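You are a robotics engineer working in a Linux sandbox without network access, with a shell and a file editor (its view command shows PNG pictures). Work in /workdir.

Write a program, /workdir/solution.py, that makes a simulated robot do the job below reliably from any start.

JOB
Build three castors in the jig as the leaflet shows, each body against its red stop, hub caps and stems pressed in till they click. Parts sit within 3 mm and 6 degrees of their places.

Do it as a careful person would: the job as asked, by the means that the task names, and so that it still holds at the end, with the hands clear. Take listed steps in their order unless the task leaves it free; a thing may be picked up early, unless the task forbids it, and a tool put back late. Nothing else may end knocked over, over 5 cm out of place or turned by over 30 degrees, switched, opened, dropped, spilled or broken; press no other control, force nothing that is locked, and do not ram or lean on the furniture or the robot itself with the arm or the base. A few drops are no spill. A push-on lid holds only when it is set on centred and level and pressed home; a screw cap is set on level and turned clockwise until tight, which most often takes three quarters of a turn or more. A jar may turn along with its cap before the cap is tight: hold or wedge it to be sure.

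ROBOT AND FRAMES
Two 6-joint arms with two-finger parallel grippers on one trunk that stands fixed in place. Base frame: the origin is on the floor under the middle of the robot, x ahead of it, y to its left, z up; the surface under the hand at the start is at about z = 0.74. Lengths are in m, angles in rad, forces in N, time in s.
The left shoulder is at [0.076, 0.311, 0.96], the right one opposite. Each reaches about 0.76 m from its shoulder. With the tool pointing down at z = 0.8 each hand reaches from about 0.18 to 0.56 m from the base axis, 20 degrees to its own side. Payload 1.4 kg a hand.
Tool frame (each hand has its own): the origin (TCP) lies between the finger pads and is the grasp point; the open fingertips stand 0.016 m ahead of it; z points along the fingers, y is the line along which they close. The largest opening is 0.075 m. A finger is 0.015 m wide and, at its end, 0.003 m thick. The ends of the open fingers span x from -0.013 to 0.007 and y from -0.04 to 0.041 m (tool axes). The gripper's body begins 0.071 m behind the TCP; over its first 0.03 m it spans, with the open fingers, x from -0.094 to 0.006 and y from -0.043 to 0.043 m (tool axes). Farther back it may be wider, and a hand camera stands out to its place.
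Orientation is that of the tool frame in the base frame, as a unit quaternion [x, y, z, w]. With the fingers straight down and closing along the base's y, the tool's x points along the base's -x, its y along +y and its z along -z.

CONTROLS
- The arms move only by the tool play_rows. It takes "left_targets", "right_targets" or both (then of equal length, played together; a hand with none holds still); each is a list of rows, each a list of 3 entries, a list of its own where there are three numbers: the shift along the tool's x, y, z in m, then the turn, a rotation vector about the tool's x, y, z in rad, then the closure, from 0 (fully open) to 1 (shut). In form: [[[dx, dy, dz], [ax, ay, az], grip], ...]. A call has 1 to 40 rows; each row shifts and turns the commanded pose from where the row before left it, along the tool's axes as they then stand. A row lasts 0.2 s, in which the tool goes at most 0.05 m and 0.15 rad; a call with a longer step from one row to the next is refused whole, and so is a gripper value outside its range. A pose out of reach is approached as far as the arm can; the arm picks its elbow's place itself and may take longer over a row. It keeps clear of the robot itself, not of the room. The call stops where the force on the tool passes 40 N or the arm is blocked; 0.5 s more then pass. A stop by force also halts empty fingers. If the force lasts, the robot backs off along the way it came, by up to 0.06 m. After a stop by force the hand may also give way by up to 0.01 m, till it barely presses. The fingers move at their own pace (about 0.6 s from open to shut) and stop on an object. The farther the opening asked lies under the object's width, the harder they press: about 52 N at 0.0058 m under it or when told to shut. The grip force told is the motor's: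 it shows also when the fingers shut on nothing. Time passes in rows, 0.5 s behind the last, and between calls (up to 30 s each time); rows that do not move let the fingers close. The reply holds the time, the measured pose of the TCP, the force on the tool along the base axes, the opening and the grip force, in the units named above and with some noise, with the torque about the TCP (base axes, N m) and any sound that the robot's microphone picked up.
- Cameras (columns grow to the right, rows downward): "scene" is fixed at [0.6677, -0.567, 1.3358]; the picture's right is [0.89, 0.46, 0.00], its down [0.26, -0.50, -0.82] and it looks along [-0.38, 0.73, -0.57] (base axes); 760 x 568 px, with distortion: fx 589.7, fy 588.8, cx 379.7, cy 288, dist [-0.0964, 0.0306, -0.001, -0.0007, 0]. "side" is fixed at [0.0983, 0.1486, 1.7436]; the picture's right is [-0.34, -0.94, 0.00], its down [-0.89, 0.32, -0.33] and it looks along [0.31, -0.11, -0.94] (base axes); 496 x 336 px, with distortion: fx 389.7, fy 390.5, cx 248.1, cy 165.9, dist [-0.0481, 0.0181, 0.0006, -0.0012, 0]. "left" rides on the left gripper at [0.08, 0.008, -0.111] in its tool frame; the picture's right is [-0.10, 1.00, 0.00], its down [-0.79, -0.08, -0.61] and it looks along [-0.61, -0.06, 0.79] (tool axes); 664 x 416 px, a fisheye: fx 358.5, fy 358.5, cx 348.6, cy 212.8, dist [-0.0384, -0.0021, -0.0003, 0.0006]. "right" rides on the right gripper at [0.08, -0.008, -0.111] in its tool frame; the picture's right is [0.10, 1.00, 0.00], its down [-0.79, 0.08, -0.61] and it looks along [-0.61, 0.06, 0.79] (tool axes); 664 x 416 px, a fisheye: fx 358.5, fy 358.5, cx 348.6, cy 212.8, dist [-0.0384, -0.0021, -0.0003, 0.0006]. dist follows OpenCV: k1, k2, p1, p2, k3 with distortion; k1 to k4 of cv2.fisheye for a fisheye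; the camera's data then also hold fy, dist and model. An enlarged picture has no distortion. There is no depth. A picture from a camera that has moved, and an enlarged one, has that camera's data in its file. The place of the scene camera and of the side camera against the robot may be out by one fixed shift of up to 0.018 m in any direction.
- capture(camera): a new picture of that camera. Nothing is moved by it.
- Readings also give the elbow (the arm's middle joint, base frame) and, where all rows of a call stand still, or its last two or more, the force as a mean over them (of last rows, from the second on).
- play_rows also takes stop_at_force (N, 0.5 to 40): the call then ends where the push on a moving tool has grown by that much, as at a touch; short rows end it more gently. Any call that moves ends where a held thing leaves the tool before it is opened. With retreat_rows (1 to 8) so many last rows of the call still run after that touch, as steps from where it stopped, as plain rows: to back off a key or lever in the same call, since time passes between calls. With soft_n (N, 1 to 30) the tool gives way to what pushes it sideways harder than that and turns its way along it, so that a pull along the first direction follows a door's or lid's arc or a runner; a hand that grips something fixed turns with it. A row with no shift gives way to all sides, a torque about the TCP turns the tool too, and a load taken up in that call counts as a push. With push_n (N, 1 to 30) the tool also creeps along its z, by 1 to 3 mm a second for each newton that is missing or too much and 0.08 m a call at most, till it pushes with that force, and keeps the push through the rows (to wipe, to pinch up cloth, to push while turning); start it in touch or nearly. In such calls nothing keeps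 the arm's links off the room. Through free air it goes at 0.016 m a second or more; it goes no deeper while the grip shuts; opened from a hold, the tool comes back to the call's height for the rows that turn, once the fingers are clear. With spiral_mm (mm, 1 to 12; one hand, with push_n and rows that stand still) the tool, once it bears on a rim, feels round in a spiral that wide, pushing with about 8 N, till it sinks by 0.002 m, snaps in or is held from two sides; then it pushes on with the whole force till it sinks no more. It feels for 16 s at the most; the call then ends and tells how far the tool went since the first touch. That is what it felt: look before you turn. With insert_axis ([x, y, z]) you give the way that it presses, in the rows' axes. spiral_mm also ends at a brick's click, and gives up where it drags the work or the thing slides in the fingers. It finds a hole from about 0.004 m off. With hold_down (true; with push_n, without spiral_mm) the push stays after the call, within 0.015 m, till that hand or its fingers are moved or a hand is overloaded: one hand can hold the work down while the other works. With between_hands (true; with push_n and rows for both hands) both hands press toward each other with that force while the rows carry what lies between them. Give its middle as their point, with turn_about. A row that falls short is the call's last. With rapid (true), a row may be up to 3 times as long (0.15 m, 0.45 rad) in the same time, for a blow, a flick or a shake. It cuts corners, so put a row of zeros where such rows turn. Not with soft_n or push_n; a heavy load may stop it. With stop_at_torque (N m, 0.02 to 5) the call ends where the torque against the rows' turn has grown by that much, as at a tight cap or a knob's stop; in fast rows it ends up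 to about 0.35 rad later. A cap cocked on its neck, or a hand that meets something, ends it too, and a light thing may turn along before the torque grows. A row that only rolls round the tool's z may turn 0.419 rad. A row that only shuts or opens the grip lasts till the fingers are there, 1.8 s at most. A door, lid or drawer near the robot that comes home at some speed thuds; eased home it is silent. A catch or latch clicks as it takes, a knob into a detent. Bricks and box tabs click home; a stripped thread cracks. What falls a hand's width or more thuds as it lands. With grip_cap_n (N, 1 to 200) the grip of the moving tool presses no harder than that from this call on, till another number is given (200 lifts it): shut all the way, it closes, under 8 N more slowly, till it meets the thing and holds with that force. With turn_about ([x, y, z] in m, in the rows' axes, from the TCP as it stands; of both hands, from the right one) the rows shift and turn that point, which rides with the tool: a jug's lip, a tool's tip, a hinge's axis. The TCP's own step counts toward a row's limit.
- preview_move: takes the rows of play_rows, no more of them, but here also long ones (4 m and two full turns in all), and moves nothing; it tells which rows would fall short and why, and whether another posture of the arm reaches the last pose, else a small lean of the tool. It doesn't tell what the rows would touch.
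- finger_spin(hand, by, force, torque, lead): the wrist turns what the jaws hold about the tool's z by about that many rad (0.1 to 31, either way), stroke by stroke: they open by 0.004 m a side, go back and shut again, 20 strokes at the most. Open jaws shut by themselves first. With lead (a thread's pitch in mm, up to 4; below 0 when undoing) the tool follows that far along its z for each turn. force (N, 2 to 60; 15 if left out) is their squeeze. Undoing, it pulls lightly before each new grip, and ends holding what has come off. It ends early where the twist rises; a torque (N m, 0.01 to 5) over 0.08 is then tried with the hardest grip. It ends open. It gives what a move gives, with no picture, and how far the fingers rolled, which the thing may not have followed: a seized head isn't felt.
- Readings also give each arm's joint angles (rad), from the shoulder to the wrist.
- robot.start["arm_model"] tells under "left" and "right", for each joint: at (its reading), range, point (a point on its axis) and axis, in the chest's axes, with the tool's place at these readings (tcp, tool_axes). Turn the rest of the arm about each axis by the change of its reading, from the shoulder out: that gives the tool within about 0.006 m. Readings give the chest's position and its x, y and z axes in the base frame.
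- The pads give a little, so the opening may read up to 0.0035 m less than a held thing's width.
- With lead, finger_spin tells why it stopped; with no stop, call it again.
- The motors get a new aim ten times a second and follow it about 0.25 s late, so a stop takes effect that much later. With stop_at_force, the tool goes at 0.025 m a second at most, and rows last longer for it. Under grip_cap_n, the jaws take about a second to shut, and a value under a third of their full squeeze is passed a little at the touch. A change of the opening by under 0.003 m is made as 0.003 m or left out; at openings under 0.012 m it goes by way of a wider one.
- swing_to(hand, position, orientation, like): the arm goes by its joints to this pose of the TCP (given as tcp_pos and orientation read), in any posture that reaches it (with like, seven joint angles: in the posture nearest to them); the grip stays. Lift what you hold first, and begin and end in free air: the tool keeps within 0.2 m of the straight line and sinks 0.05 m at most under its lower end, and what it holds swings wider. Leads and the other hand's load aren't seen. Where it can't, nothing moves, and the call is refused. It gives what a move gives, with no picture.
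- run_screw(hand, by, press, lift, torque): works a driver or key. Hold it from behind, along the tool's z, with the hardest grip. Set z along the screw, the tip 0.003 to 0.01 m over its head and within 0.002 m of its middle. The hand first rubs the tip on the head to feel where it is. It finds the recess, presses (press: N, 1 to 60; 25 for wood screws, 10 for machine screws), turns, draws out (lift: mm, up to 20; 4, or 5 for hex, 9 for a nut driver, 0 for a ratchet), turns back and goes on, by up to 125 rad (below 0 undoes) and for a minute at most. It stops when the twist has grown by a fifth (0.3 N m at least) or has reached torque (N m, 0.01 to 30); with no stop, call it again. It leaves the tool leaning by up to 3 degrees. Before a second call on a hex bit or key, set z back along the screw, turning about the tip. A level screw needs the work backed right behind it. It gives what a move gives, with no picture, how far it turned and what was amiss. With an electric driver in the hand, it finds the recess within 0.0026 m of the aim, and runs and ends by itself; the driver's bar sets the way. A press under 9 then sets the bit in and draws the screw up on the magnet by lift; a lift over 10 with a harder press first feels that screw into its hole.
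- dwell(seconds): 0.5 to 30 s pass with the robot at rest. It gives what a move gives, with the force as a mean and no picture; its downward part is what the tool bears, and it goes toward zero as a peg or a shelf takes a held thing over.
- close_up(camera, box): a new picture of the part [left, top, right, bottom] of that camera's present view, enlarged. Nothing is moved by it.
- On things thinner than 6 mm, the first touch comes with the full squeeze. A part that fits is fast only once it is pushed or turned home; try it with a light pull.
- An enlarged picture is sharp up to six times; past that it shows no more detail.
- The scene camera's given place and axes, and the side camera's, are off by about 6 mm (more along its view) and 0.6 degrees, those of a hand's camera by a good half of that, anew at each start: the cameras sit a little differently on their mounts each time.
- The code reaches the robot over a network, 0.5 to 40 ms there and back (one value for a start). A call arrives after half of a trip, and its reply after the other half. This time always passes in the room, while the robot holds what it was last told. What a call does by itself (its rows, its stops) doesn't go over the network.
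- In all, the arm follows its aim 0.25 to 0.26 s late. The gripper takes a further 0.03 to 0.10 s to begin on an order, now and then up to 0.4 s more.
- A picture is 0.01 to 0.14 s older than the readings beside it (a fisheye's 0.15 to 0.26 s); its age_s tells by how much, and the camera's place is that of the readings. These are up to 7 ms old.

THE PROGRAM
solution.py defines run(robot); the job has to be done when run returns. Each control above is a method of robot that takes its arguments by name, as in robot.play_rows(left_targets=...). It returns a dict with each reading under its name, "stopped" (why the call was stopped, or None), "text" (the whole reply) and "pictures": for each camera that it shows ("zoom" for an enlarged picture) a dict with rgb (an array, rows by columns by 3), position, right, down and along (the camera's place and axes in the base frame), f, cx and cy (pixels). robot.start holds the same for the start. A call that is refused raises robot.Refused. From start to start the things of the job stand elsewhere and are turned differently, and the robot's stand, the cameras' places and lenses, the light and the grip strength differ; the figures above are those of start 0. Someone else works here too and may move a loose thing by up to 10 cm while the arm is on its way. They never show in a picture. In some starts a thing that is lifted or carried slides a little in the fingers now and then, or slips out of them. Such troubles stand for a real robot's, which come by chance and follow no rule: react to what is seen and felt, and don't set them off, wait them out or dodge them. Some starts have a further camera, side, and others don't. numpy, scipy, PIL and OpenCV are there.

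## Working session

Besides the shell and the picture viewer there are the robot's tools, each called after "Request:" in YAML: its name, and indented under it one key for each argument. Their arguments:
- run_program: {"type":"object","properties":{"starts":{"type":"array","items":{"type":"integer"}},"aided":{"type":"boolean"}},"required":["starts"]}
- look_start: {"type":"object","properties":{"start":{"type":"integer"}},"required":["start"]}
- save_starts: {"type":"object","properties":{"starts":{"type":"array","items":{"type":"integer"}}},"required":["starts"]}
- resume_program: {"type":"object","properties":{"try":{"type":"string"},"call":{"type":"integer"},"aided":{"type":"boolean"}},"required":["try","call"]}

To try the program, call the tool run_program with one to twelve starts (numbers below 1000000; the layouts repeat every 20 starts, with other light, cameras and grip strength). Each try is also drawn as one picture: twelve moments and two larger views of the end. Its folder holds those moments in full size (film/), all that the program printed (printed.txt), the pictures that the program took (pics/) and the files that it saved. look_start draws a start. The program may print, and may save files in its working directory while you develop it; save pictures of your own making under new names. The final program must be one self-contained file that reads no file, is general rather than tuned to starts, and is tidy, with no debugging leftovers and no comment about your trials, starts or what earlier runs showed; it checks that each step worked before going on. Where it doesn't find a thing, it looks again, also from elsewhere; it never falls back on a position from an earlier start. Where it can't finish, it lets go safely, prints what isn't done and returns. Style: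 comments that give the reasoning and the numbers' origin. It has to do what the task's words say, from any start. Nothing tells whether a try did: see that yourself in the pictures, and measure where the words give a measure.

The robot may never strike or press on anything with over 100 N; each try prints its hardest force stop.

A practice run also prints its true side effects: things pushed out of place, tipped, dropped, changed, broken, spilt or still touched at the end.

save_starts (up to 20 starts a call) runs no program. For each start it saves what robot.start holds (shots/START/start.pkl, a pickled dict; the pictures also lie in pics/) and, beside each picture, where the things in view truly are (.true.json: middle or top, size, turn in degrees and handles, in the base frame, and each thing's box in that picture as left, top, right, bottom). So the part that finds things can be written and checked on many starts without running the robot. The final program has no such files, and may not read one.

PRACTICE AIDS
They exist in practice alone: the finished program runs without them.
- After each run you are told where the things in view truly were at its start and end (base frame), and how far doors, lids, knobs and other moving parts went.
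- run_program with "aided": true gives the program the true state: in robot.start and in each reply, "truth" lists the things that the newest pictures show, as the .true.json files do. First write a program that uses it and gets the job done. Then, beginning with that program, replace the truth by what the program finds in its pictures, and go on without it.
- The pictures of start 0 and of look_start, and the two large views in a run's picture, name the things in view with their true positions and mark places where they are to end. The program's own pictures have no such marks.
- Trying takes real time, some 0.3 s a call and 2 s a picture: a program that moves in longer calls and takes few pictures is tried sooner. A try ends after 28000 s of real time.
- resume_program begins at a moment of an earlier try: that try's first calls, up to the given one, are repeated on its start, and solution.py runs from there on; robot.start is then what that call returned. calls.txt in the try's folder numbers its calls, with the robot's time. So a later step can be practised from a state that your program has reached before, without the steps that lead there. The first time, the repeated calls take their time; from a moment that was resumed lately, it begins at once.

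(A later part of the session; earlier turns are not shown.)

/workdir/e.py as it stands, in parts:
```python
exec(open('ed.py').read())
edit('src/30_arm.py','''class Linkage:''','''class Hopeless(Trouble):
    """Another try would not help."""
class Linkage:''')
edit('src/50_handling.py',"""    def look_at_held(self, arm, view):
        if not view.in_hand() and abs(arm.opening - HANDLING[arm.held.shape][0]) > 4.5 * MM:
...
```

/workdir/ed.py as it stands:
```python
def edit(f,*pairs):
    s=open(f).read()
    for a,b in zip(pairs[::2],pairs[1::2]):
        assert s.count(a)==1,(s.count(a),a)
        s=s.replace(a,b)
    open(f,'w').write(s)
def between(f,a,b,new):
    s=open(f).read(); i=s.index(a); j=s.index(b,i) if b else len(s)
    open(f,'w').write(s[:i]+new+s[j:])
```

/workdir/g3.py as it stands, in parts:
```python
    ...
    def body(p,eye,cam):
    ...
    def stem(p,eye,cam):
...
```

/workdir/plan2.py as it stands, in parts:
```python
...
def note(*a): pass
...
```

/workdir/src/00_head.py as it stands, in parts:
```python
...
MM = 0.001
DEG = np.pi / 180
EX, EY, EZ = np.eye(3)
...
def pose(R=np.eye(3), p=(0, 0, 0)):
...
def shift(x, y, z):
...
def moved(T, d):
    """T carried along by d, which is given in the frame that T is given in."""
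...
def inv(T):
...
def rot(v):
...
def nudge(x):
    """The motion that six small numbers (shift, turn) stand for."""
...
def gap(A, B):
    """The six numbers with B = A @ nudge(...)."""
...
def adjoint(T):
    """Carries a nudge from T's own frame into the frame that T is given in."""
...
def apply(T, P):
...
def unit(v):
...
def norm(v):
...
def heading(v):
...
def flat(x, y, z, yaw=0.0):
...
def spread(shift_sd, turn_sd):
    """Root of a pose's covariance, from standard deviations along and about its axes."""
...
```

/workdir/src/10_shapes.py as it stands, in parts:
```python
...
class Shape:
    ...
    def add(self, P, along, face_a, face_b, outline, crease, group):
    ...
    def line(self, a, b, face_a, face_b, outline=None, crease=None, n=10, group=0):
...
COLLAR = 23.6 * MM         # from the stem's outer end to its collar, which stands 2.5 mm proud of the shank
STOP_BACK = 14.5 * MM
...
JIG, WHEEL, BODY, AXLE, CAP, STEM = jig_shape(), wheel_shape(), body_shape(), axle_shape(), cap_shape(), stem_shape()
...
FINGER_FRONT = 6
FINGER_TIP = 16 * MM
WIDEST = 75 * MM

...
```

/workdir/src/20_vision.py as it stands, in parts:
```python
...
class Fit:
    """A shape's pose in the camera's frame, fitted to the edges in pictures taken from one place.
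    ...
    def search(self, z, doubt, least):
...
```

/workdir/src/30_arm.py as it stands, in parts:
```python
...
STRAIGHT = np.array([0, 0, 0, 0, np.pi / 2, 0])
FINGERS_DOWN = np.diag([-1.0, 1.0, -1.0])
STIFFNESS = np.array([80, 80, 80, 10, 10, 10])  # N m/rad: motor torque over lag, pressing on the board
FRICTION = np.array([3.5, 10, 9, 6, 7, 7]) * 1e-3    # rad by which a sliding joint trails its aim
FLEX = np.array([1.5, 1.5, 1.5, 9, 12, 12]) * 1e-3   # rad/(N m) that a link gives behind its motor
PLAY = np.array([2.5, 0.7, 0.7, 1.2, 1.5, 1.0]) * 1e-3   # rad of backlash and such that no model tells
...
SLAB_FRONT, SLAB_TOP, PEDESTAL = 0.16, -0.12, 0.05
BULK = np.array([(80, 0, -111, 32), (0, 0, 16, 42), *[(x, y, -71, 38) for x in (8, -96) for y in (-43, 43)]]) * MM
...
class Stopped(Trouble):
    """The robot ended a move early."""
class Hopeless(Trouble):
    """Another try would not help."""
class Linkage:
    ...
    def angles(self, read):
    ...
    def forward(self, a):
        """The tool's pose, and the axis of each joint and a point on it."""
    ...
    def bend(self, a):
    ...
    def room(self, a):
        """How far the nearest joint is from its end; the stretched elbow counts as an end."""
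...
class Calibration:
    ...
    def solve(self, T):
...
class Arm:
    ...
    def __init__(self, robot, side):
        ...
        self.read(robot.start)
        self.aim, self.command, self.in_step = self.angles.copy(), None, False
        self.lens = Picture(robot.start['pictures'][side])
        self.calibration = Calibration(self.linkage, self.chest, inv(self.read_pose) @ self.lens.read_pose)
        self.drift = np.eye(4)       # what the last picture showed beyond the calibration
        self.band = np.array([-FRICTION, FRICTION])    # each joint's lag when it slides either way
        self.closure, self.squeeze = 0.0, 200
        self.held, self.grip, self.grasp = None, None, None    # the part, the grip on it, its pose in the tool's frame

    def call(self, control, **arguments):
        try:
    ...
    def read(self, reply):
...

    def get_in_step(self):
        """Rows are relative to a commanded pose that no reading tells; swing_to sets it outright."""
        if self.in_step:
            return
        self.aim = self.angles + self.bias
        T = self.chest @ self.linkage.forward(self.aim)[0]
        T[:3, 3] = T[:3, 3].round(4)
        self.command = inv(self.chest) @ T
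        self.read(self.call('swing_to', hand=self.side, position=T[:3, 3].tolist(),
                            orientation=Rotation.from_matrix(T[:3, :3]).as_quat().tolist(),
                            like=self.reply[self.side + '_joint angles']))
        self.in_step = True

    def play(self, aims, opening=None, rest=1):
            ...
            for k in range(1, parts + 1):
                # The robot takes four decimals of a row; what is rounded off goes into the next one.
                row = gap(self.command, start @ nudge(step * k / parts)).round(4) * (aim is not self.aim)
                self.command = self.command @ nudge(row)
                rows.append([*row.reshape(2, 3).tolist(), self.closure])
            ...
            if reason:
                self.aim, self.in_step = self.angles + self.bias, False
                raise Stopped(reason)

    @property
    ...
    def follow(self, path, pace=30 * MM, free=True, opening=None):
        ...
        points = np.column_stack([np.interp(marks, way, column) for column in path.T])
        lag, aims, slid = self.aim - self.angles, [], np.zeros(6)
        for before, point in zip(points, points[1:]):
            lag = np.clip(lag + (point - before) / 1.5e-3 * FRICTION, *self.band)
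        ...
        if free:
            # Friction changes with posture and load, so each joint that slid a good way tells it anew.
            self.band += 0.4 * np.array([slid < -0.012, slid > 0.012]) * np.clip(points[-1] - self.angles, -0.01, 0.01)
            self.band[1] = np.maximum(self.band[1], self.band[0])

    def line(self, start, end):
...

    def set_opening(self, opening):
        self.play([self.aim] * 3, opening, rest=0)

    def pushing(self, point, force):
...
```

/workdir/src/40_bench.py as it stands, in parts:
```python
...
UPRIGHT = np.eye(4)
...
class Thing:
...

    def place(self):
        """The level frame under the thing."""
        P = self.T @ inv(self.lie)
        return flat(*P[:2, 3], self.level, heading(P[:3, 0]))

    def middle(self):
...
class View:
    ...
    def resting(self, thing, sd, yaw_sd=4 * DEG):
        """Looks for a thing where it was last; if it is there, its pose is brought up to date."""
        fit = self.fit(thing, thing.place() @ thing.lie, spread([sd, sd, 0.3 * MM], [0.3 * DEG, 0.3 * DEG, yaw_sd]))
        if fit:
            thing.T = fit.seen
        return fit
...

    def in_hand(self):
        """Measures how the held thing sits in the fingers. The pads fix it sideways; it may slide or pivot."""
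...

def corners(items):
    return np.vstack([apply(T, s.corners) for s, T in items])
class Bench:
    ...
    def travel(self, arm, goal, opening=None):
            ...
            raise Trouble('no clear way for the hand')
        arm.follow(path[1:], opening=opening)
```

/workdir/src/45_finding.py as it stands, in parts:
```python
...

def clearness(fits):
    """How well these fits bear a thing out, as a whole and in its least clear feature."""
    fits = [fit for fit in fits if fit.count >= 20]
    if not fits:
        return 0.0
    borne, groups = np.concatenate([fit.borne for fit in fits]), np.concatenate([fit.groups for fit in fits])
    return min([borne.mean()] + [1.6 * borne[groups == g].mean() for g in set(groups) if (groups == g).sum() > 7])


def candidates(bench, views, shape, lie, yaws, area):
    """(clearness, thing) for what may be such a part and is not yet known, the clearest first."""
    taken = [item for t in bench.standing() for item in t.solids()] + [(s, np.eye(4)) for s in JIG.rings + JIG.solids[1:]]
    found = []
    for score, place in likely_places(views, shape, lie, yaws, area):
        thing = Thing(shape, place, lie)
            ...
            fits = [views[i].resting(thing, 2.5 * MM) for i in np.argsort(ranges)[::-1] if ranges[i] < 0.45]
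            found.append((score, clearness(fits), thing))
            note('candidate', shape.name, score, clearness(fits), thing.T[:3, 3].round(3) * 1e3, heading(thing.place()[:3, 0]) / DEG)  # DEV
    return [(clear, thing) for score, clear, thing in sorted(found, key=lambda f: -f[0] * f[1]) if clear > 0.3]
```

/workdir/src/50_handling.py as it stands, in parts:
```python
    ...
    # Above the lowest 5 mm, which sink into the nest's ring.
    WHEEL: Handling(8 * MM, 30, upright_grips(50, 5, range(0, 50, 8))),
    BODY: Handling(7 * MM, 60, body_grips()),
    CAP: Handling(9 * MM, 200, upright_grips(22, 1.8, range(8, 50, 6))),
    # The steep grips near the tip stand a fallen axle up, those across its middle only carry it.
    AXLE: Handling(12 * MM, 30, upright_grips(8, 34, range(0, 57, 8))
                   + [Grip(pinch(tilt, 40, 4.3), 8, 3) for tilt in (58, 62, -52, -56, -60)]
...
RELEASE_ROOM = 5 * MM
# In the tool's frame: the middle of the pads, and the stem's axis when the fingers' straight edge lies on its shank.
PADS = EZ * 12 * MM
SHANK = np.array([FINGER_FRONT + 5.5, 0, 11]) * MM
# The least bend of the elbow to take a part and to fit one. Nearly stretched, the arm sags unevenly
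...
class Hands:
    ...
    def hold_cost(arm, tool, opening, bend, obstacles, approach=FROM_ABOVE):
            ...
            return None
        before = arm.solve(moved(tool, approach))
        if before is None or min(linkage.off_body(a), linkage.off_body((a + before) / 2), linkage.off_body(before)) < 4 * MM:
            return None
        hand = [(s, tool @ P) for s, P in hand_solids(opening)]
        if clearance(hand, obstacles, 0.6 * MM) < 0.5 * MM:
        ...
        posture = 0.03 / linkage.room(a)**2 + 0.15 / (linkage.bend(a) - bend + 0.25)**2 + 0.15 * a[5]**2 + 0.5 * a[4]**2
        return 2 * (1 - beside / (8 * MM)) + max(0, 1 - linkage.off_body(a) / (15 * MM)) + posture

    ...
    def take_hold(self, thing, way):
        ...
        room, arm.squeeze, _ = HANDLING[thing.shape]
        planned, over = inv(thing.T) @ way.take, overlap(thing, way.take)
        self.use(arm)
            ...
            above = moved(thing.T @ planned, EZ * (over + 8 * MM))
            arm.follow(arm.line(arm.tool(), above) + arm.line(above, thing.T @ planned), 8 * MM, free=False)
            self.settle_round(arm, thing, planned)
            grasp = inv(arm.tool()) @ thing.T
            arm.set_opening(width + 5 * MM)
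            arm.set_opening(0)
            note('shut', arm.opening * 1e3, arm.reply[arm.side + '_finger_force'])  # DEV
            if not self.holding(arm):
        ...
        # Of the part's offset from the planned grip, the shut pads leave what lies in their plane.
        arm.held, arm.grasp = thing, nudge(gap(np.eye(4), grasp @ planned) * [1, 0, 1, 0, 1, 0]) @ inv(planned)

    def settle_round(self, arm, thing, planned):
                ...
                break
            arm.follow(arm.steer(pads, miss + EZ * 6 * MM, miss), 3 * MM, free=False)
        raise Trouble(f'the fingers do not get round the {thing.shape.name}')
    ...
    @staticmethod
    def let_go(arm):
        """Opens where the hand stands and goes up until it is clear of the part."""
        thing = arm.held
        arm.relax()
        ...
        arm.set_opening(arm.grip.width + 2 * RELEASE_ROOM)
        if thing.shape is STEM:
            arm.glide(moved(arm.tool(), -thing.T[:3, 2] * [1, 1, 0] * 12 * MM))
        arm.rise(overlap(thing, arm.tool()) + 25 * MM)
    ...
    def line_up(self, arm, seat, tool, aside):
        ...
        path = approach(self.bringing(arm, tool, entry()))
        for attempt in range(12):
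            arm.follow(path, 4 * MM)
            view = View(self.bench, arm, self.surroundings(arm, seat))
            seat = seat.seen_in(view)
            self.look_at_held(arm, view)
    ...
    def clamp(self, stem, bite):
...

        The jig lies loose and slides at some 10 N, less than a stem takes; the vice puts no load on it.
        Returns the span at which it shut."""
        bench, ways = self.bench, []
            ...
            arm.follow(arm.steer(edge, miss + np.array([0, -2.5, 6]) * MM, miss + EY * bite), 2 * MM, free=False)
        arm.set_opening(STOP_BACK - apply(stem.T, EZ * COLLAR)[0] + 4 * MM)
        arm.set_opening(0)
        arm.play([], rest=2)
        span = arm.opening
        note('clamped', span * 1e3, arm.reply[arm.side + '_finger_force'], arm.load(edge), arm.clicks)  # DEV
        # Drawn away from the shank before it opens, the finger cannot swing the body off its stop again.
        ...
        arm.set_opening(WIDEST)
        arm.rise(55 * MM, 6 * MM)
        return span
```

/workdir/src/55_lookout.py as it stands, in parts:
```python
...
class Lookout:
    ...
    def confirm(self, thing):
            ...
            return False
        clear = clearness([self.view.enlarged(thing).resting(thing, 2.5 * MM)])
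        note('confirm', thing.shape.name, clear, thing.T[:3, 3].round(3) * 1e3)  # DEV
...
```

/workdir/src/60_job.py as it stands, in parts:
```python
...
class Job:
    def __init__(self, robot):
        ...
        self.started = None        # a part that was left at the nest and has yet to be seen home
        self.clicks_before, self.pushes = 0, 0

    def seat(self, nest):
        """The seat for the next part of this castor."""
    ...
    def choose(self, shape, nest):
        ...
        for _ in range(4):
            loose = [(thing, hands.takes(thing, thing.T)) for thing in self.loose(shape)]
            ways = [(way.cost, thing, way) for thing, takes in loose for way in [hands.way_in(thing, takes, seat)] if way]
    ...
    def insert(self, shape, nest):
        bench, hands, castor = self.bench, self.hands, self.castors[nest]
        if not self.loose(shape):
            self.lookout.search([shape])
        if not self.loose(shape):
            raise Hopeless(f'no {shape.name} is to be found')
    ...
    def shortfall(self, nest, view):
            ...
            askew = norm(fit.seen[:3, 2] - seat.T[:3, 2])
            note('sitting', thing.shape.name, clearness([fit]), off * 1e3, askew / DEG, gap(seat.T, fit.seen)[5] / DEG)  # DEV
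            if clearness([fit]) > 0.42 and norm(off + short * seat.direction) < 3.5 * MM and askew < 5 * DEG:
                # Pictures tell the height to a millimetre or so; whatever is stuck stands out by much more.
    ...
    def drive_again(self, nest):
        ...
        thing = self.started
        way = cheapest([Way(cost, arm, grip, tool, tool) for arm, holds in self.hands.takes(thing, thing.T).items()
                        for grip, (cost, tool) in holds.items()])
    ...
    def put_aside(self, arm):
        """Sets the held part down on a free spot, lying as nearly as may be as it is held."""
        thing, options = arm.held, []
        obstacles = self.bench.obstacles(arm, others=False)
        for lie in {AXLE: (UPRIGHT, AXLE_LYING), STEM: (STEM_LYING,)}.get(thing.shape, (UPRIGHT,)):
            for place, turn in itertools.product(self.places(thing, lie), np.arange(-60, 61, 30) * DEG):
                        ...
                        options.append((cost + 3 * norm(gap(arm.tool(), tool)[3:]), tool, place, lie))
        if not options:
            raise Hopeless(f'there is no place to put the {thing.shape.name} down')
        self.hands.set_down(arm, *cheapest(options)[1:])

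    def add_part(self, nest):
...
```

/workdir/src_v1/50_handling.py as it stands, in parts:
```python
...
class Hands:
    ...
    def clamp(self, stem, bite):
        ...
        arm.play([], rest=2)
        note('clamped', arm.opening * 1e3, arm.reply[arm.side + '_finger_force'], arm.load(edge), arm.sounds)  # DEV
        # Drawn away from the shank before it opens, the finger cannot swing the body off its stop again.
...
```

```bash
cd /workdir && python3 - <<'EOF'
from ed import *
edit('src/30_arm.py',
"""FRICTION = np.array([3.5, 10, 9, 6, 7, 7]) * 1e-3    # rad by which a sliding joint trails its aim
""",
"""# Rad by which a joint comes to rest short of its aim when it slides down and up, give or take 3 mrad.
LAG = np.array([[-3.6, -14, -8, -6, -4, -5], [3.3, 10, 5, 4.5, 4.5, 4.7]]) * 1e-3
FRICTION = (LAG[1] - LAG[0]) / 2
""",
"""        self.band = np.array([-FRICTION, FRICTION])    # each joint's lag when it slides either way
""",
"""        self.band = LAG.copy()
""",
"""        self.held, self.grip, self.grasp = None, None, None    # the part, the grip on it, its pose in the tool's frame
""",
"""        self.held, self.grip, self.grasp = None, None, None    # the part, the grip on it, its pose in the tool's frame
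        self.clearness = 1.0         # how well the held part showed last
""",
"""        self.aim = self.angles + self.bias
        T = self.chest @ self.linkage.forward(self.aim)[0]
        T[:3, 3] = T[:3, 3].round(4)
        self.command = inv(self.chest) @ T
        self.read(self.call('swing_to', hand=self.side, position=T[:3, 3].tolist(),
                            orientation=Rotation.from_matrix(T[:3, :3]).as_quat().tolist(),
                            like=self.reply[self.side + '_joint angles']))
        self.in_step = True
""",
"""        aim = self.angles + LAG.mean(0)
        T = self.chest @ self.linkage.forward(aim)[0]
        T[:3, 3] = T[:3, 3].round(4)
        try:
            self.read(self.call('swing_to', hand=self.side, position=T[:3, 3].tolist(),
                                orientation=Rotation.from_matrix(T[:3, :3]).as_quat().tolist(),
                                like=self.reply[self.side + '_joint angles']))
        except Trouble:
            return     # it is refused close to the robot's body; rows that are a little off lead away from there
        self.aim, self.command, self.band, self.in_step = aim, inv(self.chest) @ T, LAG.copy(), True
""",
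"""        self.aim, self.command, self.in_step = self.angles.copy(), None, False
""",
"""        self.lose_step()
""",
"""    def get_in_step(self):
""",
"""    def lose_step(self):
        self.aim, self.in_step = self.angles + LAG.mean(0), False
        self.command = self.linkage.forward(self.aim)[0]

    def get_in_step(self):
""",
"""                # The robot takes four decimals of a row; what is rounded off goes into the next one.
                row = gap(self.command, start @ nudge(step * k / parts)).round(4) * (aim is not self.aim)
""",
"""                # The robot rounds a row to 0.1 mm and 0.01 degrees; what is rounded off goes into the next one.
                row = (gap(self.command, start @ nudge(step * k / parts)) / ROW_UNITS).round() * ROW_UNITS * (aim is not self.aim)
""",
"""                self.aim, self.in_step = self.angles + self.bias, False
                raise Stopped(reason)
""",
"""                self.lose_step()
                raise Stopped(reason)
""",
"""FINGERS_DOWN = np.diag([-1.0, 1.0, -1.0])
""",
"""FINGERS_DOWN = np.diag([-1.0, 1.0, -1.0])
ROW_UNITS = np.repeat([0.1 * MM, 0.01 * DEG], 3)
""",
"""        lag, aims, slid = self.aim - self.angles, [], np.zeros(6)
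""",
"""        lag, aims, slid = self.bias, [], np.zeros(6)
""",
"""            # Friction changes with posture and load, so each joint that slid a good way tells it anew.
            self.band += 0.4 * np.array([slid < -0.012, slid > 0.012]) * np.clip(points[-1] - self.angles, -0.01, 0.01)
            self.band[1] = np.maximum(self.band[1], self.band[0])
""",
"""            # Friction changes with posture and load, so each joint that slid a good way tells it anew:
            # slowly within the usual scatter, quickly beyond it.
            short = points[-1] - self.angles
            lesson = 0.6 * np.clip(short, -0.02, 0.02) - 0.45 * np.clip(short, -0.006, 0.006)
            self.band += np.array([slid < -0.008, slid > 0.008]) * lesson
            self.band[1] = np.maximum(self.band[1], self.band[0])
            self.in_step &= np.abs(short).max() < 0.03
            note('landed', short * 1e3) if np.abs(short).max() > 0.012 else None  # DEV
""",
"""    def set_opening(self, opening):
        self.play([self.aim] * 3, opening, rest=0)
""",
"""    def set_opening(self, opening, relaxed=True):
        \"\"\"The fingers' motor shakes the arm, and joints that are still being pulled along would creep on.\"\"\"
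        self.play([self.angles + self.bias if relaxed else self.aim] * 3, opening, rest=0)
""")

edit('src/40_bench.py',
"""    def place(self):
        \"\"\"The level frame under the thing.\"\"\"
        P = self.T @ inv(self.lie)
        return flat(*P[:2, 3], self.level, heading(P[:3, 0]))
""",
"""    def place(self, T=None):
        \"\"\"The level frame under the thing.\"\"\"
        P = (self.T if T is None else T) @ inv(self.lie)
        return flat(*P[:2, 3], self.level, heading(P[:3, 0]))

    def settled(self, T=None):
        \"\"\"Its pose without the errors in height and tilt that a picture leaves.\"\"\"
        return self.place(T) @ self.lie
""",
"""        fit = self.fit(thing, thing.place() @ thing.lie, spread([sd, sd, 0.3 * MM], [0.3 * DEG, 0.3 * DEG, yaw_sd]))
        if fit:
""",
"""        root = spread([sd, sd, 0.3 * MM], [0.3 * DEG, 0.3 * DEG, yaw_sd])
        fit = self.fit(thing, thing.settled(), root)
        # In a close-up, a highlight or a shadow's edge can catch the fit: set out again from round about.
        for aside in (0 * EX, EX, -EX, EY, -EY) if sd > MM and self.pictures[-1].model is None else ():
            if clearness(fit) < 0.6:
                start = moved(thing.settled(fit.seen), 1.3 * sd * aside)
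                fit = max(fit, self.fit(thing, start, root), key=lambda f: f.borne.sum())
        if fit:
""")
between('src/40_bench.py',"    def in_hand(self):","def corners(items):",
'''    def held_fit(self, pictures, grasp, scales):
        """The pads fix a held thing sideways; in their plane it may slide or pivot."""
        arm, fits = self.arm, []
        back = adjoint(inv(grasp) @ shift(0, 0, 10 * MM))
        for scale in scales:
            root = back @ spread(np.array([1.2 * scale, 0.4, 1.2 * scale]) * MM, np.array([min(scale, 1), 2 * scale, min(scale, 1)]) * DEG)
            fits.append(Fit(pictures, arm.held.shape, inv(arm.calibration.mount) @ grasp, root, self.cover(arm.held)))
        # A freer fit has to be clearly better, or the estimate would wander where the picture tells little.
        return fits[np.argmax([clearness(fit) - 0.03 * k for k, fit in enumerate(fits)])]

    def in_hand(self):
        """Measures how the held thing sits in the fingers, if the pictures tell it clearly."""
        arm, mount = self.arm, self.arm.calibration.mount
        fit = self.held_fit(self.pictures, arm.grasp, (0.35, 1, 3))
        note('held', self, fit, clearness(fit))  # DEV
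        if clearness(fit) < min(arm.clearness - 0.1, 0.58):
            # It may have slid a long way, which it does downward, and have swung about the pads.
            whole, down = [self.take()], unit(-arm.tool()[2, :3] * [1, 0, 1])
            starts = [moved(shift(*PADS) @ pose(rot(EY * swung * DEG), -PADS) @ arm.grasp, down * slid * MM)
                      for slid in range(0, 25, 6) for swung in (0, -18, 18)]
            rough = mount @ max((self.held_fit(whole, start, [2.5]) for start in starts), key=clearness).T
            self.add(corners(arm.held.solids(arm.tool() @ rough)))
            both = whole + self.pictures[-1:]
            fits = [self.held_fit(both, grasp, (0.35, 1)) for grasp in (mount @ fit.T, rough)]
            fit = fits[clearness(fits[1]) > clearness(fits[0]) + 0.03]
            note('slid?', self, fit, clearness(fits[0]), clearness(fits[1]), gap(arm.grasp, mount @ fit.T) * 1e3)  # DEV
        if clearness(fit) > 0.42:
            arm.grasp, arm.clearness = mount @ fit.T, clearness(fit)


''')
edit('src/40_bench.py',
"""        arm.follow(path[1:], opening=opening)
""","""        arm.follow(path[1:], opening=opening)
        arm.get_in_step()
""")
edit('src/10_shapes.py',"""FINGER_TIP = 16 * MM
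""","""PADS = EZ * 12 * MM        # the middle of the pads
""")
edit('src/45_finding.py',
"""def clearness(fits):
    \"\"\"How well these fits bear a thing out, as a whole and in its least clear feature.\"\"\"
    fits = [fit for fit in fits if fit.count >= 20]
    if not fits:
        return 0.0
    borne, groups = np.concatenate([fit.borne for fit in fits]), np.concatenate([fit.groups for fit in fits])
    return min([borne.mean()] + [1.6 * borne[groups == g].mean() for g in set(groups) if (groups == g).sum() > 7])


""","",
"""    taken = [item for t in bench.standing() for item in t.solids()] + [(s, np.eye(4)) for s in JIG.rings + JIG.solids[1:]]
""",
"""    taken = [item for t in bench.standing() for item in t.solids()]
    taken += [(s, np.eye(4)) for s in JIG.rings + JIG.solids[1:] + [LEAFLET]]
""",
"found.append((score, clearness(fits), thing))","found.append((score, clearness(*fits), thing))",
"score, clearness(fits), thing.T","score, clearness(*fits), thing.T")
open('src/20_vision.py','a').write('''

def clearness(*fits):
    """How well these fits bear a thing out, as a whole and in its least clear feature."""
    fits = [fit for fit in fits if fit.count >= 20]
    if not fits:
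        return 0.0
    borne, groups = np.concatenate([fit.borne for fit in fits]), np.concatenate([fit.groups for fit in fits])
    return float(min([borne.mean()] + [1.6 * borne[groups == g].mean() for g in set(groups) if (groups == g).sum() > 7]))

''')
edit('src/55_lookout.py',"clear = clearness([self.view.enlarged(thing).resting(thing, 2.5 * MM)])","clear = clearness(self.view.enlarged(thing).resting(thing, 4 * MM))")
edit('src/60_job.py',"thing.shape.name, clearness([fit]), off","thing.shape.name, clearness(fit), off","if clearness([fit]) > 0.42","if clearness(fit) > 0.42",
"hands.takes(thing, thing.T)) for thing in self.loose(shape)]","hands.takes(thing, thing.settled())) for thing in self.loose(shape)]",
"self.hands.takes(thing, thing.T).items()","self.hands.takes(thing, thing.settled()).items()")
edit('src/50_handling.py',
"""# In the tool's frame: the middle of the pads, and the stem's axis when the fingers' straight edge lies on its shank.
PADS = EZ * 12 * MM
""","""# In the tool's frame: the stem's axis when the fingers' straight edge lies on its shank.
""",
"""        before = arm.solve(moved(tool, approach))
        if before is None or min(linkage.off_body(a), linkage.off_body((a + before) / 2), linkage.off_body(before)) < 4 * MM:
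            return None
""",
"""        before = [arm.solve(moved(tool, way)) for way in (approach, approach * [1, 1, 0])]
        if any(b is None for b in before):
            return None
        # The commanded pose lies up to a centimetre from the true one.
        off_body = min(linkage.off_body(b) for b in (a, (a + before[0]) / 2, *before))
        if off_body < 10 * MM:
            return None
""",
"max(0, 1 - linkage.off_body(a) / (15 * MM)) + posture","max(0, 2 - off_body / (12 * MM)) + posture",
"planned, over = inv(thing.T) @ way.take, overlap(thing, way.take)","planned, over = inv(thing.settled()) @ way.take, overlap(thing, way.take)",
"""            arm.follow(arm.line(arm.tool(), above) + arm.line(above, thing.T @ planned), 8 * MM, free=False)
            self.settle_round(arm, thing, planned)
            grasp = inv(arm.tool()) @ thing.T
            arm.set_opening(width + 5 * MM)
            arm.set_opening(0)
""",
"""            arm.follow(arm.line(arm.tool(), above) + arm.line(above, thing.T @ planned), 8 * MM)
            self.settle_round(arm, thing, planned)
            arm.set_opening(width + 5 * MM)
            arm.set_opening(0)
""",
"""        arm.held, arm.grasp = thing, nudge(gap(np.eye(4), grasp @ planned) * [1, 0, 1, 0, 1, 0]) @ inv(planned)
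""",
"""        arm.grasp = nudge(gap(arm.tool(), thing.T @ planned) * [1, 0, 1, 0, 1, 0]) @ inv(planned)
        arm.held, arm.clearness = thing, 1.0
""",
"arm.follow(arm.steer(pads, miss + EZ * 6 * MM, miss), 3 * MM, free=False)","arm.follow(arm.steer(pads, miss + EZ * 6 * MM, miss), 3 * MM)",
"""    def let_go(arm):
        \"\"\"Opens where the hand stands and goes up until it is clear of the part.\"\"\"
""","""    def let_go(arm):
        \"\"\"Opens where the hand stands and goes up until it is clear of the part; from a castor's side, first back.\"\"\"
""",
"""        if thing.shape is STEM:
            arm.glide(""","""        if thing.shape is STEM and thing.T[2, 3] > 25 * MM:
            arm.glide(""",
"""        arm.set_opening(STOP_BACK - apply(stem.T, EZ * COLLAR)[0] + 4 * MM)
        arm.set_opening(0)
""","""        arm.set_opening(STOP_BACK - apply(stem.T, EZ * COLLAR)[0] + 4 * MM, relaxed=False)
        arm.set_opening(0, relaxed=False)
""",
"""        span = arm.opening
        note('clamped', span * 1e3,""","""        note('clamped', arm.opening * 1e3,""",
"""        arm.rise(55 * MM, 6 * MM)
        return span
""","""        arm.rise(55 * MM, 6 * MM)
""",
"""the vice puts no load on it.
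        Returns the span at which it shut.\"\"\"""","""the vice puts no load on it.\"\"\"""",
"""        for attempt in range(12):
            arm.follow(path, 4 * MM)
""","""        for attempt in range(12):
            arm.get_in_step()
            arm.follow(path, 4 * MM)
""")
EOF
grep -n "FINGER_TIP\|clearness(\[" src/*; cat world.py | head -30; python3 plan2.py 2 3 4 13 14 15 16 17 19
```

```text
exec(open('/workdir/lib.py').read())
from tr import truth
class FakeRobot:
    def __init__(s,n): s.start=pickle.load(open(f'/workdir/shots/{n}/start.pkl','rb'))
def jig_pose(s):
    b=[t for t in truth(s%20) if 'body' in t['name']]; yaw=np.radians(b[0]['yaw']+90)
    return flat(*(np.mean([t['centre'] for t in b],0)-rot(EZ*yaw)@[-0.02,-0.207,0])[:2],0.749,yaw)
def true_things(s):
    G=jig_pose(s); out=[]
    for t in truth(s%20):
        p=apply(inv(G),t['centre']); yaw=np.radians(t['yaw'])-heading(G[:3,0])
        if 'axle' in t['name']:
            if t['tilt']>20: out.append(Thing(AXLE,flat(*p[:2],-BOARD,yaw+(np.pi/2 if np.sin(yaw+np.pi/2)<0 else -np.pi/2))@shift(-0.0313,0,0),AXLE_LYING))
            else: out.append(Thing(AXLE,flat(*p[:2],0 if p[2]>0.027 else -BOARD)))
        if 'wheel' in t['name']: out.append(Thing(WHEEL,flat(*p[:2],0 if p[2]>0.004 else -BOARD)))
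        if 'body' in t['name']: out.append(Thing(BODY,flat(p[0]+0.01,p[1]+0.007,0)))
    out+=[Thing(CAP,flat(0.13,y*MM,0)) for y in(45,-15,-75)]+[Thing(STEM,flat(0.099,y*MM,0),CRADLED) for y in(151,206,261)]
    return out
def world(s):
    job=Job(FakeRobot(s)); G=jig_pose(s)
    for arm in job.arms: arm.calibration=Calibration(arm.linkage,inv(G)@arm.chest,arm.calibration.mount)
    job.bench.things=true_things(s)
    return job
2 |A l0.3 l1.1 [r [  73 -334]->[-115  -74] lie yaw-90 tilt 12/12] [r [-115  -74]->[-145  -40] up yaw0 tilt 44/52] l0.6 |W l0.3 l0.3 l0.4 |B l0.4/25 l0.4/25 l3.4/4 |W l0.2 l0.4 l0.7 |C l0.3 l0.3 l0.3 |S l1.6/14 v0.3 l1.6/14 v0.3 l1.6/14 v0.4  31s
3 |A l0.3 l0.9 [r [  98 -333]->[-115  -74] lie yaw-90 tilt 12/12] [r [-115  -74]->[-145  -40] up yaw0 tilt 44/52] l0.6 |W l0.3 l0.3 l0.4 |B l0.4/25 l0.4/25 l3.4/4 |W l0.2 l0.7 l0.8 |C l0.3 l0.3 l0.3 |S l1.6/14 v0.3 l1.6/14 v0.3 l1.6/14 v0.4  27s
4 |A l0.3 l0.3 l1.1 |W l0.3 l0.3 l0.4 |B l0.4/25 l0.4/25 l3.5/4 |W l0.2 l0.3 l0.5 |C l0.3 l0.3 l0.3 |S l1.6/14 v0.3 l1.6/14 v0.3 l1.7/14 v0.4  20s
13 |A l0.6 r1.2 r2.0 |W l0.6 l0.3 l0.3 |B l0.6/25 l0.7/25 l3.4/4 |W l0.3 l0.7 l1.1 |C l0.3 l0.3 l0.5 |S l1.7/14 v0.3 l1.6/14 v0.3 l1.6/14 v0.3  17s
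14 |A l0.5 r1.4 l5.1 |W l0.6 l0.3 l0.4 |B r0.9/32 r0.6/32 r2.4/39 |W l1.3 FAIL FAIL |C l0.5 l0.3 l0.5 |S l2.8/26 v1.0 l1.5/26 v0.2 l1.4/26 v0.1  25s
15 |A l0.4 l0.5 l1.3 |W l0.3 l0.3 l0.3 |B l0.6/25 l0.7/25 l3.4/4 |W l0.3 l0.3 l0.4 |C l0.3 l0.3 l0.5 |S l1.7/14 v0.3 l1.6/14 v0.3 l1.6/14 v0.3  21s
16 |A l0.7 l1.2 [l [-103 -324]->[-115  -24] lie yaw-90 tilt 14/14] l4.0* |W l0.3 l0.3 l0.4 |B l0.4/25 l0.4/25 l3.4/4 |W l0.2 l0.2 l0.3 |C l0.3 l0.3 l0.3 |S l1.6/14 v0.3 l1.6/14 v0.3 l1.6/14 v0.4  28s
17 |A l0.3 l0.5 [r [ 108 -324]->[-115  -74] lie yaw-90 tilt 12/12] [r [-115  -74]->[-145  -40] up yaw0 tilt 44/52] l0.6 |W l0.3 l0.3 l0.4 |B l0.4/25 l0.4/25 l3.4/4 |W l0.2 l0.2 l0.3 |C l0.3 l0.3 l0.3 |S l1.6/14 v0.3 l1.6/14 v0.3 l1.6/14 v0.4  31s
19 |A l0.2 l0.3 [l [-111 -335]->[-123  -26] lie yaw-60 tilt 14/14] l3.9* |W l0.3 l0.4 l0.5 |B l0.3/25 l0.3/25 l3.5/4 |W l0.3 l0.5 l0.9 |C l0.3 l0.3 l0.3 |S l1.6/14 v0.3 l1.7/14 v0.4 l1.9/14 v0.6  23s
```

```bash
cd /workdir && cat > tmp/q3.py <<'EOF'
exec(open('/workdir/world.py').read())
def note(*a): pass
job=world(14); H=job.hands; G=jig_pose(14)
ws=job.loose(WHEEL)
for t in ws:
    job.bench.things=[t]
    out=[]
    for arm in job.arms[:1]:
        for g in HANDLING[WHEEL].grips:
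            best=None
            for spin in spins(WHEEL,t.T):
                tool=t.T@flat(0,0,0,spin)@g.tool; a=arm.solve(tool,0.1)
                if a is not None:
                    v=(arm.linkage.off_body(a)*1e3,arm.linkage.bend(a))
                    if best is None or min(v[0]/10,v[1]/.4)>min(best[0]/10,best[1]/.4): best=v
            out.append(None if best is None else '%.0f/%.2f'%best)
    print(t.T[:2,3]*1e3,apply(G,t.T[:3,3]),out)
EOF
python3 tmp/q3.py
```

```text
[207.453 303.295] [0.362 0.496 0.749] ['124/1.73', '120/1.69', '82/1.81', '71/1.98', '63/2.14', '75/2.27', '72/2.40']
[-120.645  190.158] [0.21  0.184 0.749] ['4/2.29', '-7/2.41', '-11/2.44', '-2/2.42', '5/2.39', '-5/2.44', '-3/2.39']
[-40.742 270.061] [0.21  0.297 0.749] ['-5/2.43', '-19/2.55', '-20/2.55', '-22/2.52', '-32/2.52', '-38/2.69', '-38/2.64']
[-40.035 190.158] [0.267 0.241 0.749] ['36/2.23', '28/2.32', '30/2.29', '31/2.33', '37/2.31', '38/2.26', '25/2.34']
[ 39.868 270.061] [0.267 0.354 0.749] ['35/2.18', '28/2.34', '30/2.35', '31/2.36', '34/2.26', '31/2.31', '18/2.40']
[ 39.868 189.451] [0.324 0.297 0.749] ['54/2.18', '60/2.14', '59/2.21', '58/2.28', '63/2.31', '59/2.35', '60/2.30']
```

View /workdir/shots/14/pics/000_scene.png

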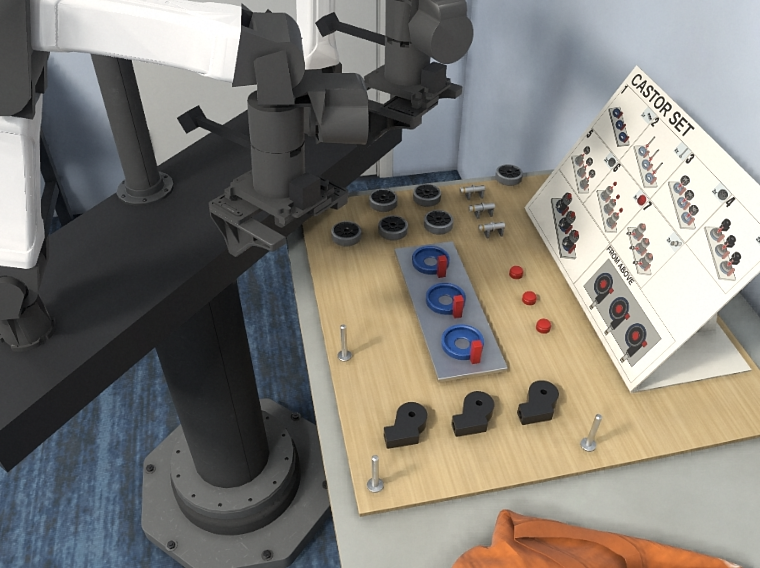

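```bash
cd /workdir && cat > tmp/q3.py <<'EOF'
exec(open('/workdir/world.py').read())
def note(*a): pass
job=world(14); H=job.hands; G=jig_pose(14)
ws=job.loose(WHEEL)
arm=job.arms[0]; L=arm.linkage
print(L.low,L.high,L.foot)
def parts(a):
    P = apply(L.forward(a)[0], BULK[:, :3])
    slab = np.linalg.norm(np.maximum(P[:, ::2] - [SLAB_FRONT, SLAB_TOP], 0), axis=1)
    ped = np.linalg.norm(P[:, :2] - L.foot[:2], axis=1) - PEDESTAL
    return ((slab-BULK[:,3])*1e3).round(), ((ped-BULK[:,3])*1e3).round()
for t in ws[1:3]:
    for tilt in(0,-8,-16,-24,-32):
        for spin in (135,):
            tool=t.T@flat(0,0,0,-45*DEG)@pinch(tilt,5); a=arm.solve(tool,-1)
            print(tilt,apply(G,tool[:3,3]),a,'%.2f'%L.room(a),*parts(a))
EOF
python3 tmp/q3.py; grep -l preview dev/*; cat dev/x8.py | head -60
```

```text
[-3.019 -1.536  0.035 -1.536 -1.536 -2.059] [2.583 2.059 3.054 1.536 1.536 2.059] [0.06 0.3  0.  ]
0 [0.21  0.184 0.77 ] [-0.538  0.227  2.532  0.372 -0.     0.538] 0.52 [ 10.  11.   6.   6. 110. 110.] [ 55. 101. 128.  74. 207. 171.]
-8 [0.212 0.184 0.771] [-0.488  0.34   2.41   0.504 -0.066  0.484] 0.64 [ 21.  10.  18.  18. 121. 121.] [ 65. 100. 135.  84. 216. 181.]
-16 [0.213 0.184 0.771] [-0.447  0.46   2.286  0.639 -0.12   0.432] 0.77 [ 30.   9.  29.  29. 129. 129.] [ 77.  99. 143.  94. 223. 189.]
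-24 [0.215 0.184 0.771] [-0.415  0.585  2.16   0.775 -0.166  0.383] 0.76 [ 41.   9.  40.  40. 135. 135.] [ 91.  99. 151. 105. 229. 195.]
-32 [0.216 0.184 0.771] [-0.39   0.713  2.033  0.913 -0.204  0.336] 0.62 [ 53.   8.  51.  51. 139. 139.] [107.  98. 159. 115. 232. 199.]
0 [0.21  0.297 0.77 ] [-0.015  0.132  2.662  0.339 -0.     0.015] 0.39 [  9.  11.   6.   6. 110. 110.] [-10.  61.  63.  62. 165. 164.]
-8 [0.212 0.297 0.771] [-0.013  0.267  2.528  0.478 -0.002  0.013] 0.53 [ 21.  10.  18.  18. 121. 121.] [  7.  60.  74.  73. 175. 174.]
-16 [0.213 0.297 0.771] [-0.012  0.402  2.396  0.615 -0.003  0.012] 0.66 [ 30.   9.  29.  29. 129. 129.] [ 26.  59.  85.  84. 183. 182.]
-24 [0.215 0.297 0.771] [-0.011  0.538  2.264  0.752 -0.005  0.01 ] 0.78 [ 41.   8.  40.  40. 135. 135.] [ 46.  58.  96.  94. 189. 188.]
-32 [0.216 0.297 0.771] [-0.01   0.673  2.134  0.888 -0.006  0.009] 0.65 [ 53.   8.  51.  51. 139. 139.] [ 66.  58. 106. 105. 193. 192.]
dev/x8.py
def main(robot):
    arm=Arm(robot,'left',[]); other=Arm(robot,'right',[]); arm.get_in_step(); other.get_in_step()
    other.follow([other.linkage.inverse(pose(FINGERS_DOWN,(0.34,-0.4,0.02)))])
    arm.follow([arm.linkage.inverse(pose(rot(-EY*0.3)@FINGERS_DOWN,(0.38,0.2,-0.08)))])
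    rng=np.random.default_rng(0); out=[]
    while len(out)<330:
        wide=len(out)>=170
        y,z=rng.uniform(0.0,0.4),rng.uniform(0.755,0.87)
        R=rot(EZ*rng.uniform(-1,1)*(110 if wide else 8)*DEG)@rot(-EY*rng.uniform(-12,48)*DEG)@FINGERS_DOWN
        x=0.15-min(apply(pose(R),s.corners)[:,0].min() for s in PALM)
        A=inv(arm.chest)@pose(R,(x+0.06,y,z))
        path=[moved(A,-EX*0.003*k) for k in range(39)]
        aa=[arm.linkage.inverse(T) for T in path]
        ok=[a is not None and arm.linkage.room(a)>0.05 for a in aa]
        if not all(ok[:25]): continue
        path=path[:ok.index(False)] if False in ok else path
        path=[moved(A,EX*0.03)]+path
        rows=[];C=arm.command
        for T in path:
            rows.append([*gap(C,T).reshape(2,3).tolist(),0.8]); C=T
        r=robot._r.preview_move(left_targets=rows)
        out.append((path,r['text']))
    pickle.dump((out,robot.start['arm_model'],arm.chest),open('prev.pkl','wb'))
run=wrapped(main)
```

```bash
cd /workdir && python3 - <<'EOF'
from ed import *
edit('src/50_handling.py',
"""        # The commanded pose lies up to a centimetre from the true one.
""","""        # The commanded pose, which the robot keeps off its body, lies some 5 mm from the true one.
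""",
"if off_body < 10 * MM:","if off_body < 6 * MM:",
"max(0, 2 - off_body / (12 * MM)) + posture","max(0, 2.75 - off_body / (8 * MM))**2 + posture",
"upright_grips(50, 5, range(0, 50, 8))","upright_grips(50, 5, range(-16, 50, 8))",
"upright_grips(22, 1.8, range(8, 50, 6))","upright_grips(22, 1.8, [-12, *range(8, 50, 6)])",
"upright_grips(8, 34, range(0, 57, 8))","upright_grips(8, 34, [-16, *range(0, 57, 8)])",
"""A lean of 15 degrees puts the wrist over the fingertips; more lean reaches farther but sees worse.\"\"\"""",
"""A lean of 15 degrees puts the wrist over the fingertips. More lean reaches farther but sees worse;
    an inward lean gets at what lies close to the robot's body.\"\"\"""")
edit('src/60_job.py',
"""        if not self.loose(shape):
            self.lookout.search([shape])
""","""        if not self.loose(shape) and self.searches[shape] < 2:
            self.searches[shape] += 1
            self.lookout.search([shape])
""",
"""        self.clicks_before, self.pushes = 0, 0

""","""        self.clicks_before, self.pushes, self.searches = 0, 0, Counter()

""",
"""        if not options:
            raise Hopeless(f'there is no place to put the {thing.shape.name} down')
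        self.hands.set_down(arm, *cheapest(options)[1:])
""","""        if options:
            return self.hands.set_down(arm, *cheapest(options)[1:])
        # Held too far askew for that, it is brought down as it is, and has to be found anew.
        for place in self.places(thing, UPRIGHT):
            tool = moved(arm.tool(), place[:3, 3] - thing.middle())
            tool[2, 3] += 2 * MM - corners(self.bench.hand(arm, tool, arm.opening))[:, 2].min()
            if self.hands.hold_cost(arm, tool, arm.opening + 2 * RELEASE_ROOM, BEND_TO_TAKE, obstacles) is not None:
                self.hands.hover(arm, tool, EZ * 25 * MM)
                arm.glide(tool, 4 * MM)
                self.hands.let_go(arm)
                raise Lost(thing)
        raise Hopeless(f'there is no place to put the {thing.shape.name} down')
""",
"""        thing, options = arm.held, []
""","""        thing, options = arm.held, []
        thing.T = arm.tool() @ arm.grasp
""")
EOF
python3 plan2.py 2 14 15 0 5; ./build.sh x0
```

```text
2 |A l0.3 l1.1 [r [  73 -334]->[-115  -74] lie yaw-90 tilt 12/12] [r [-115  -74]->[-145  -40] up yaw0 tilt 44/52] l0.6 |W l0.3 l0.3 l0.4 |B l0.4/25 l0.4/25 l4.1/4 |W l0.2 l0.4 l0.7 |C l0.3 l0.3 l0.3 |S l1.6/14 v0.3 l1.6/14 v0.3 l1.6/14 v0.4  36s
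14 |A l0.5 r1.4 l5.1 |W l0.6 l0.3 l0.4 |B r0.9/32 r0.6/32 r2.4/39 |W l1.2 l3.5 l3.6 |C l0.5 l0.3 l0.5 |S l2.8/26 v1.0 l1.5/26 v0.2 l1.4/26 v0.1  16s
15 |A l0.4 l0.4 l1.3 |W l0.3 l0.3 l0.3 |B l0.6/25 l0.7/25 l3.6/4 |W l0.3 l0.3 l0.4 |C l0.3 l0.3 l0.5 |S l1.7/14 v0.3 l1.6/14 v0.3 l1.6/14 v0.3  26s
0 |A l0.4 l0.4 l1.8 |W l0.6 l0.4 l0.4 |B l0.7/25 l0.7/18 l1.3/39 |W l0.4 l0.3 l0.3 |C l0.9 l1.1 l1.5 |S l1.0/32 v0.6 l0.9/32 v0.4 l0.9/32 v0.4  22s
5 |A l0.2 l0.2 [l [ -90 -325]->[-153  -26] lie yaw-60 tilt 14/14] l3.8* |W l0.3 l0.4 l0.4 |B l0.4/25 l0.4/25 l2.4/4 |W l0.2 l0.3 l1.2 |C l0.4 l0.4 l0.4 |S l1.2/26 v0.3 l1.2/26 v0.4 l1.2/26 v0.5  32s
```

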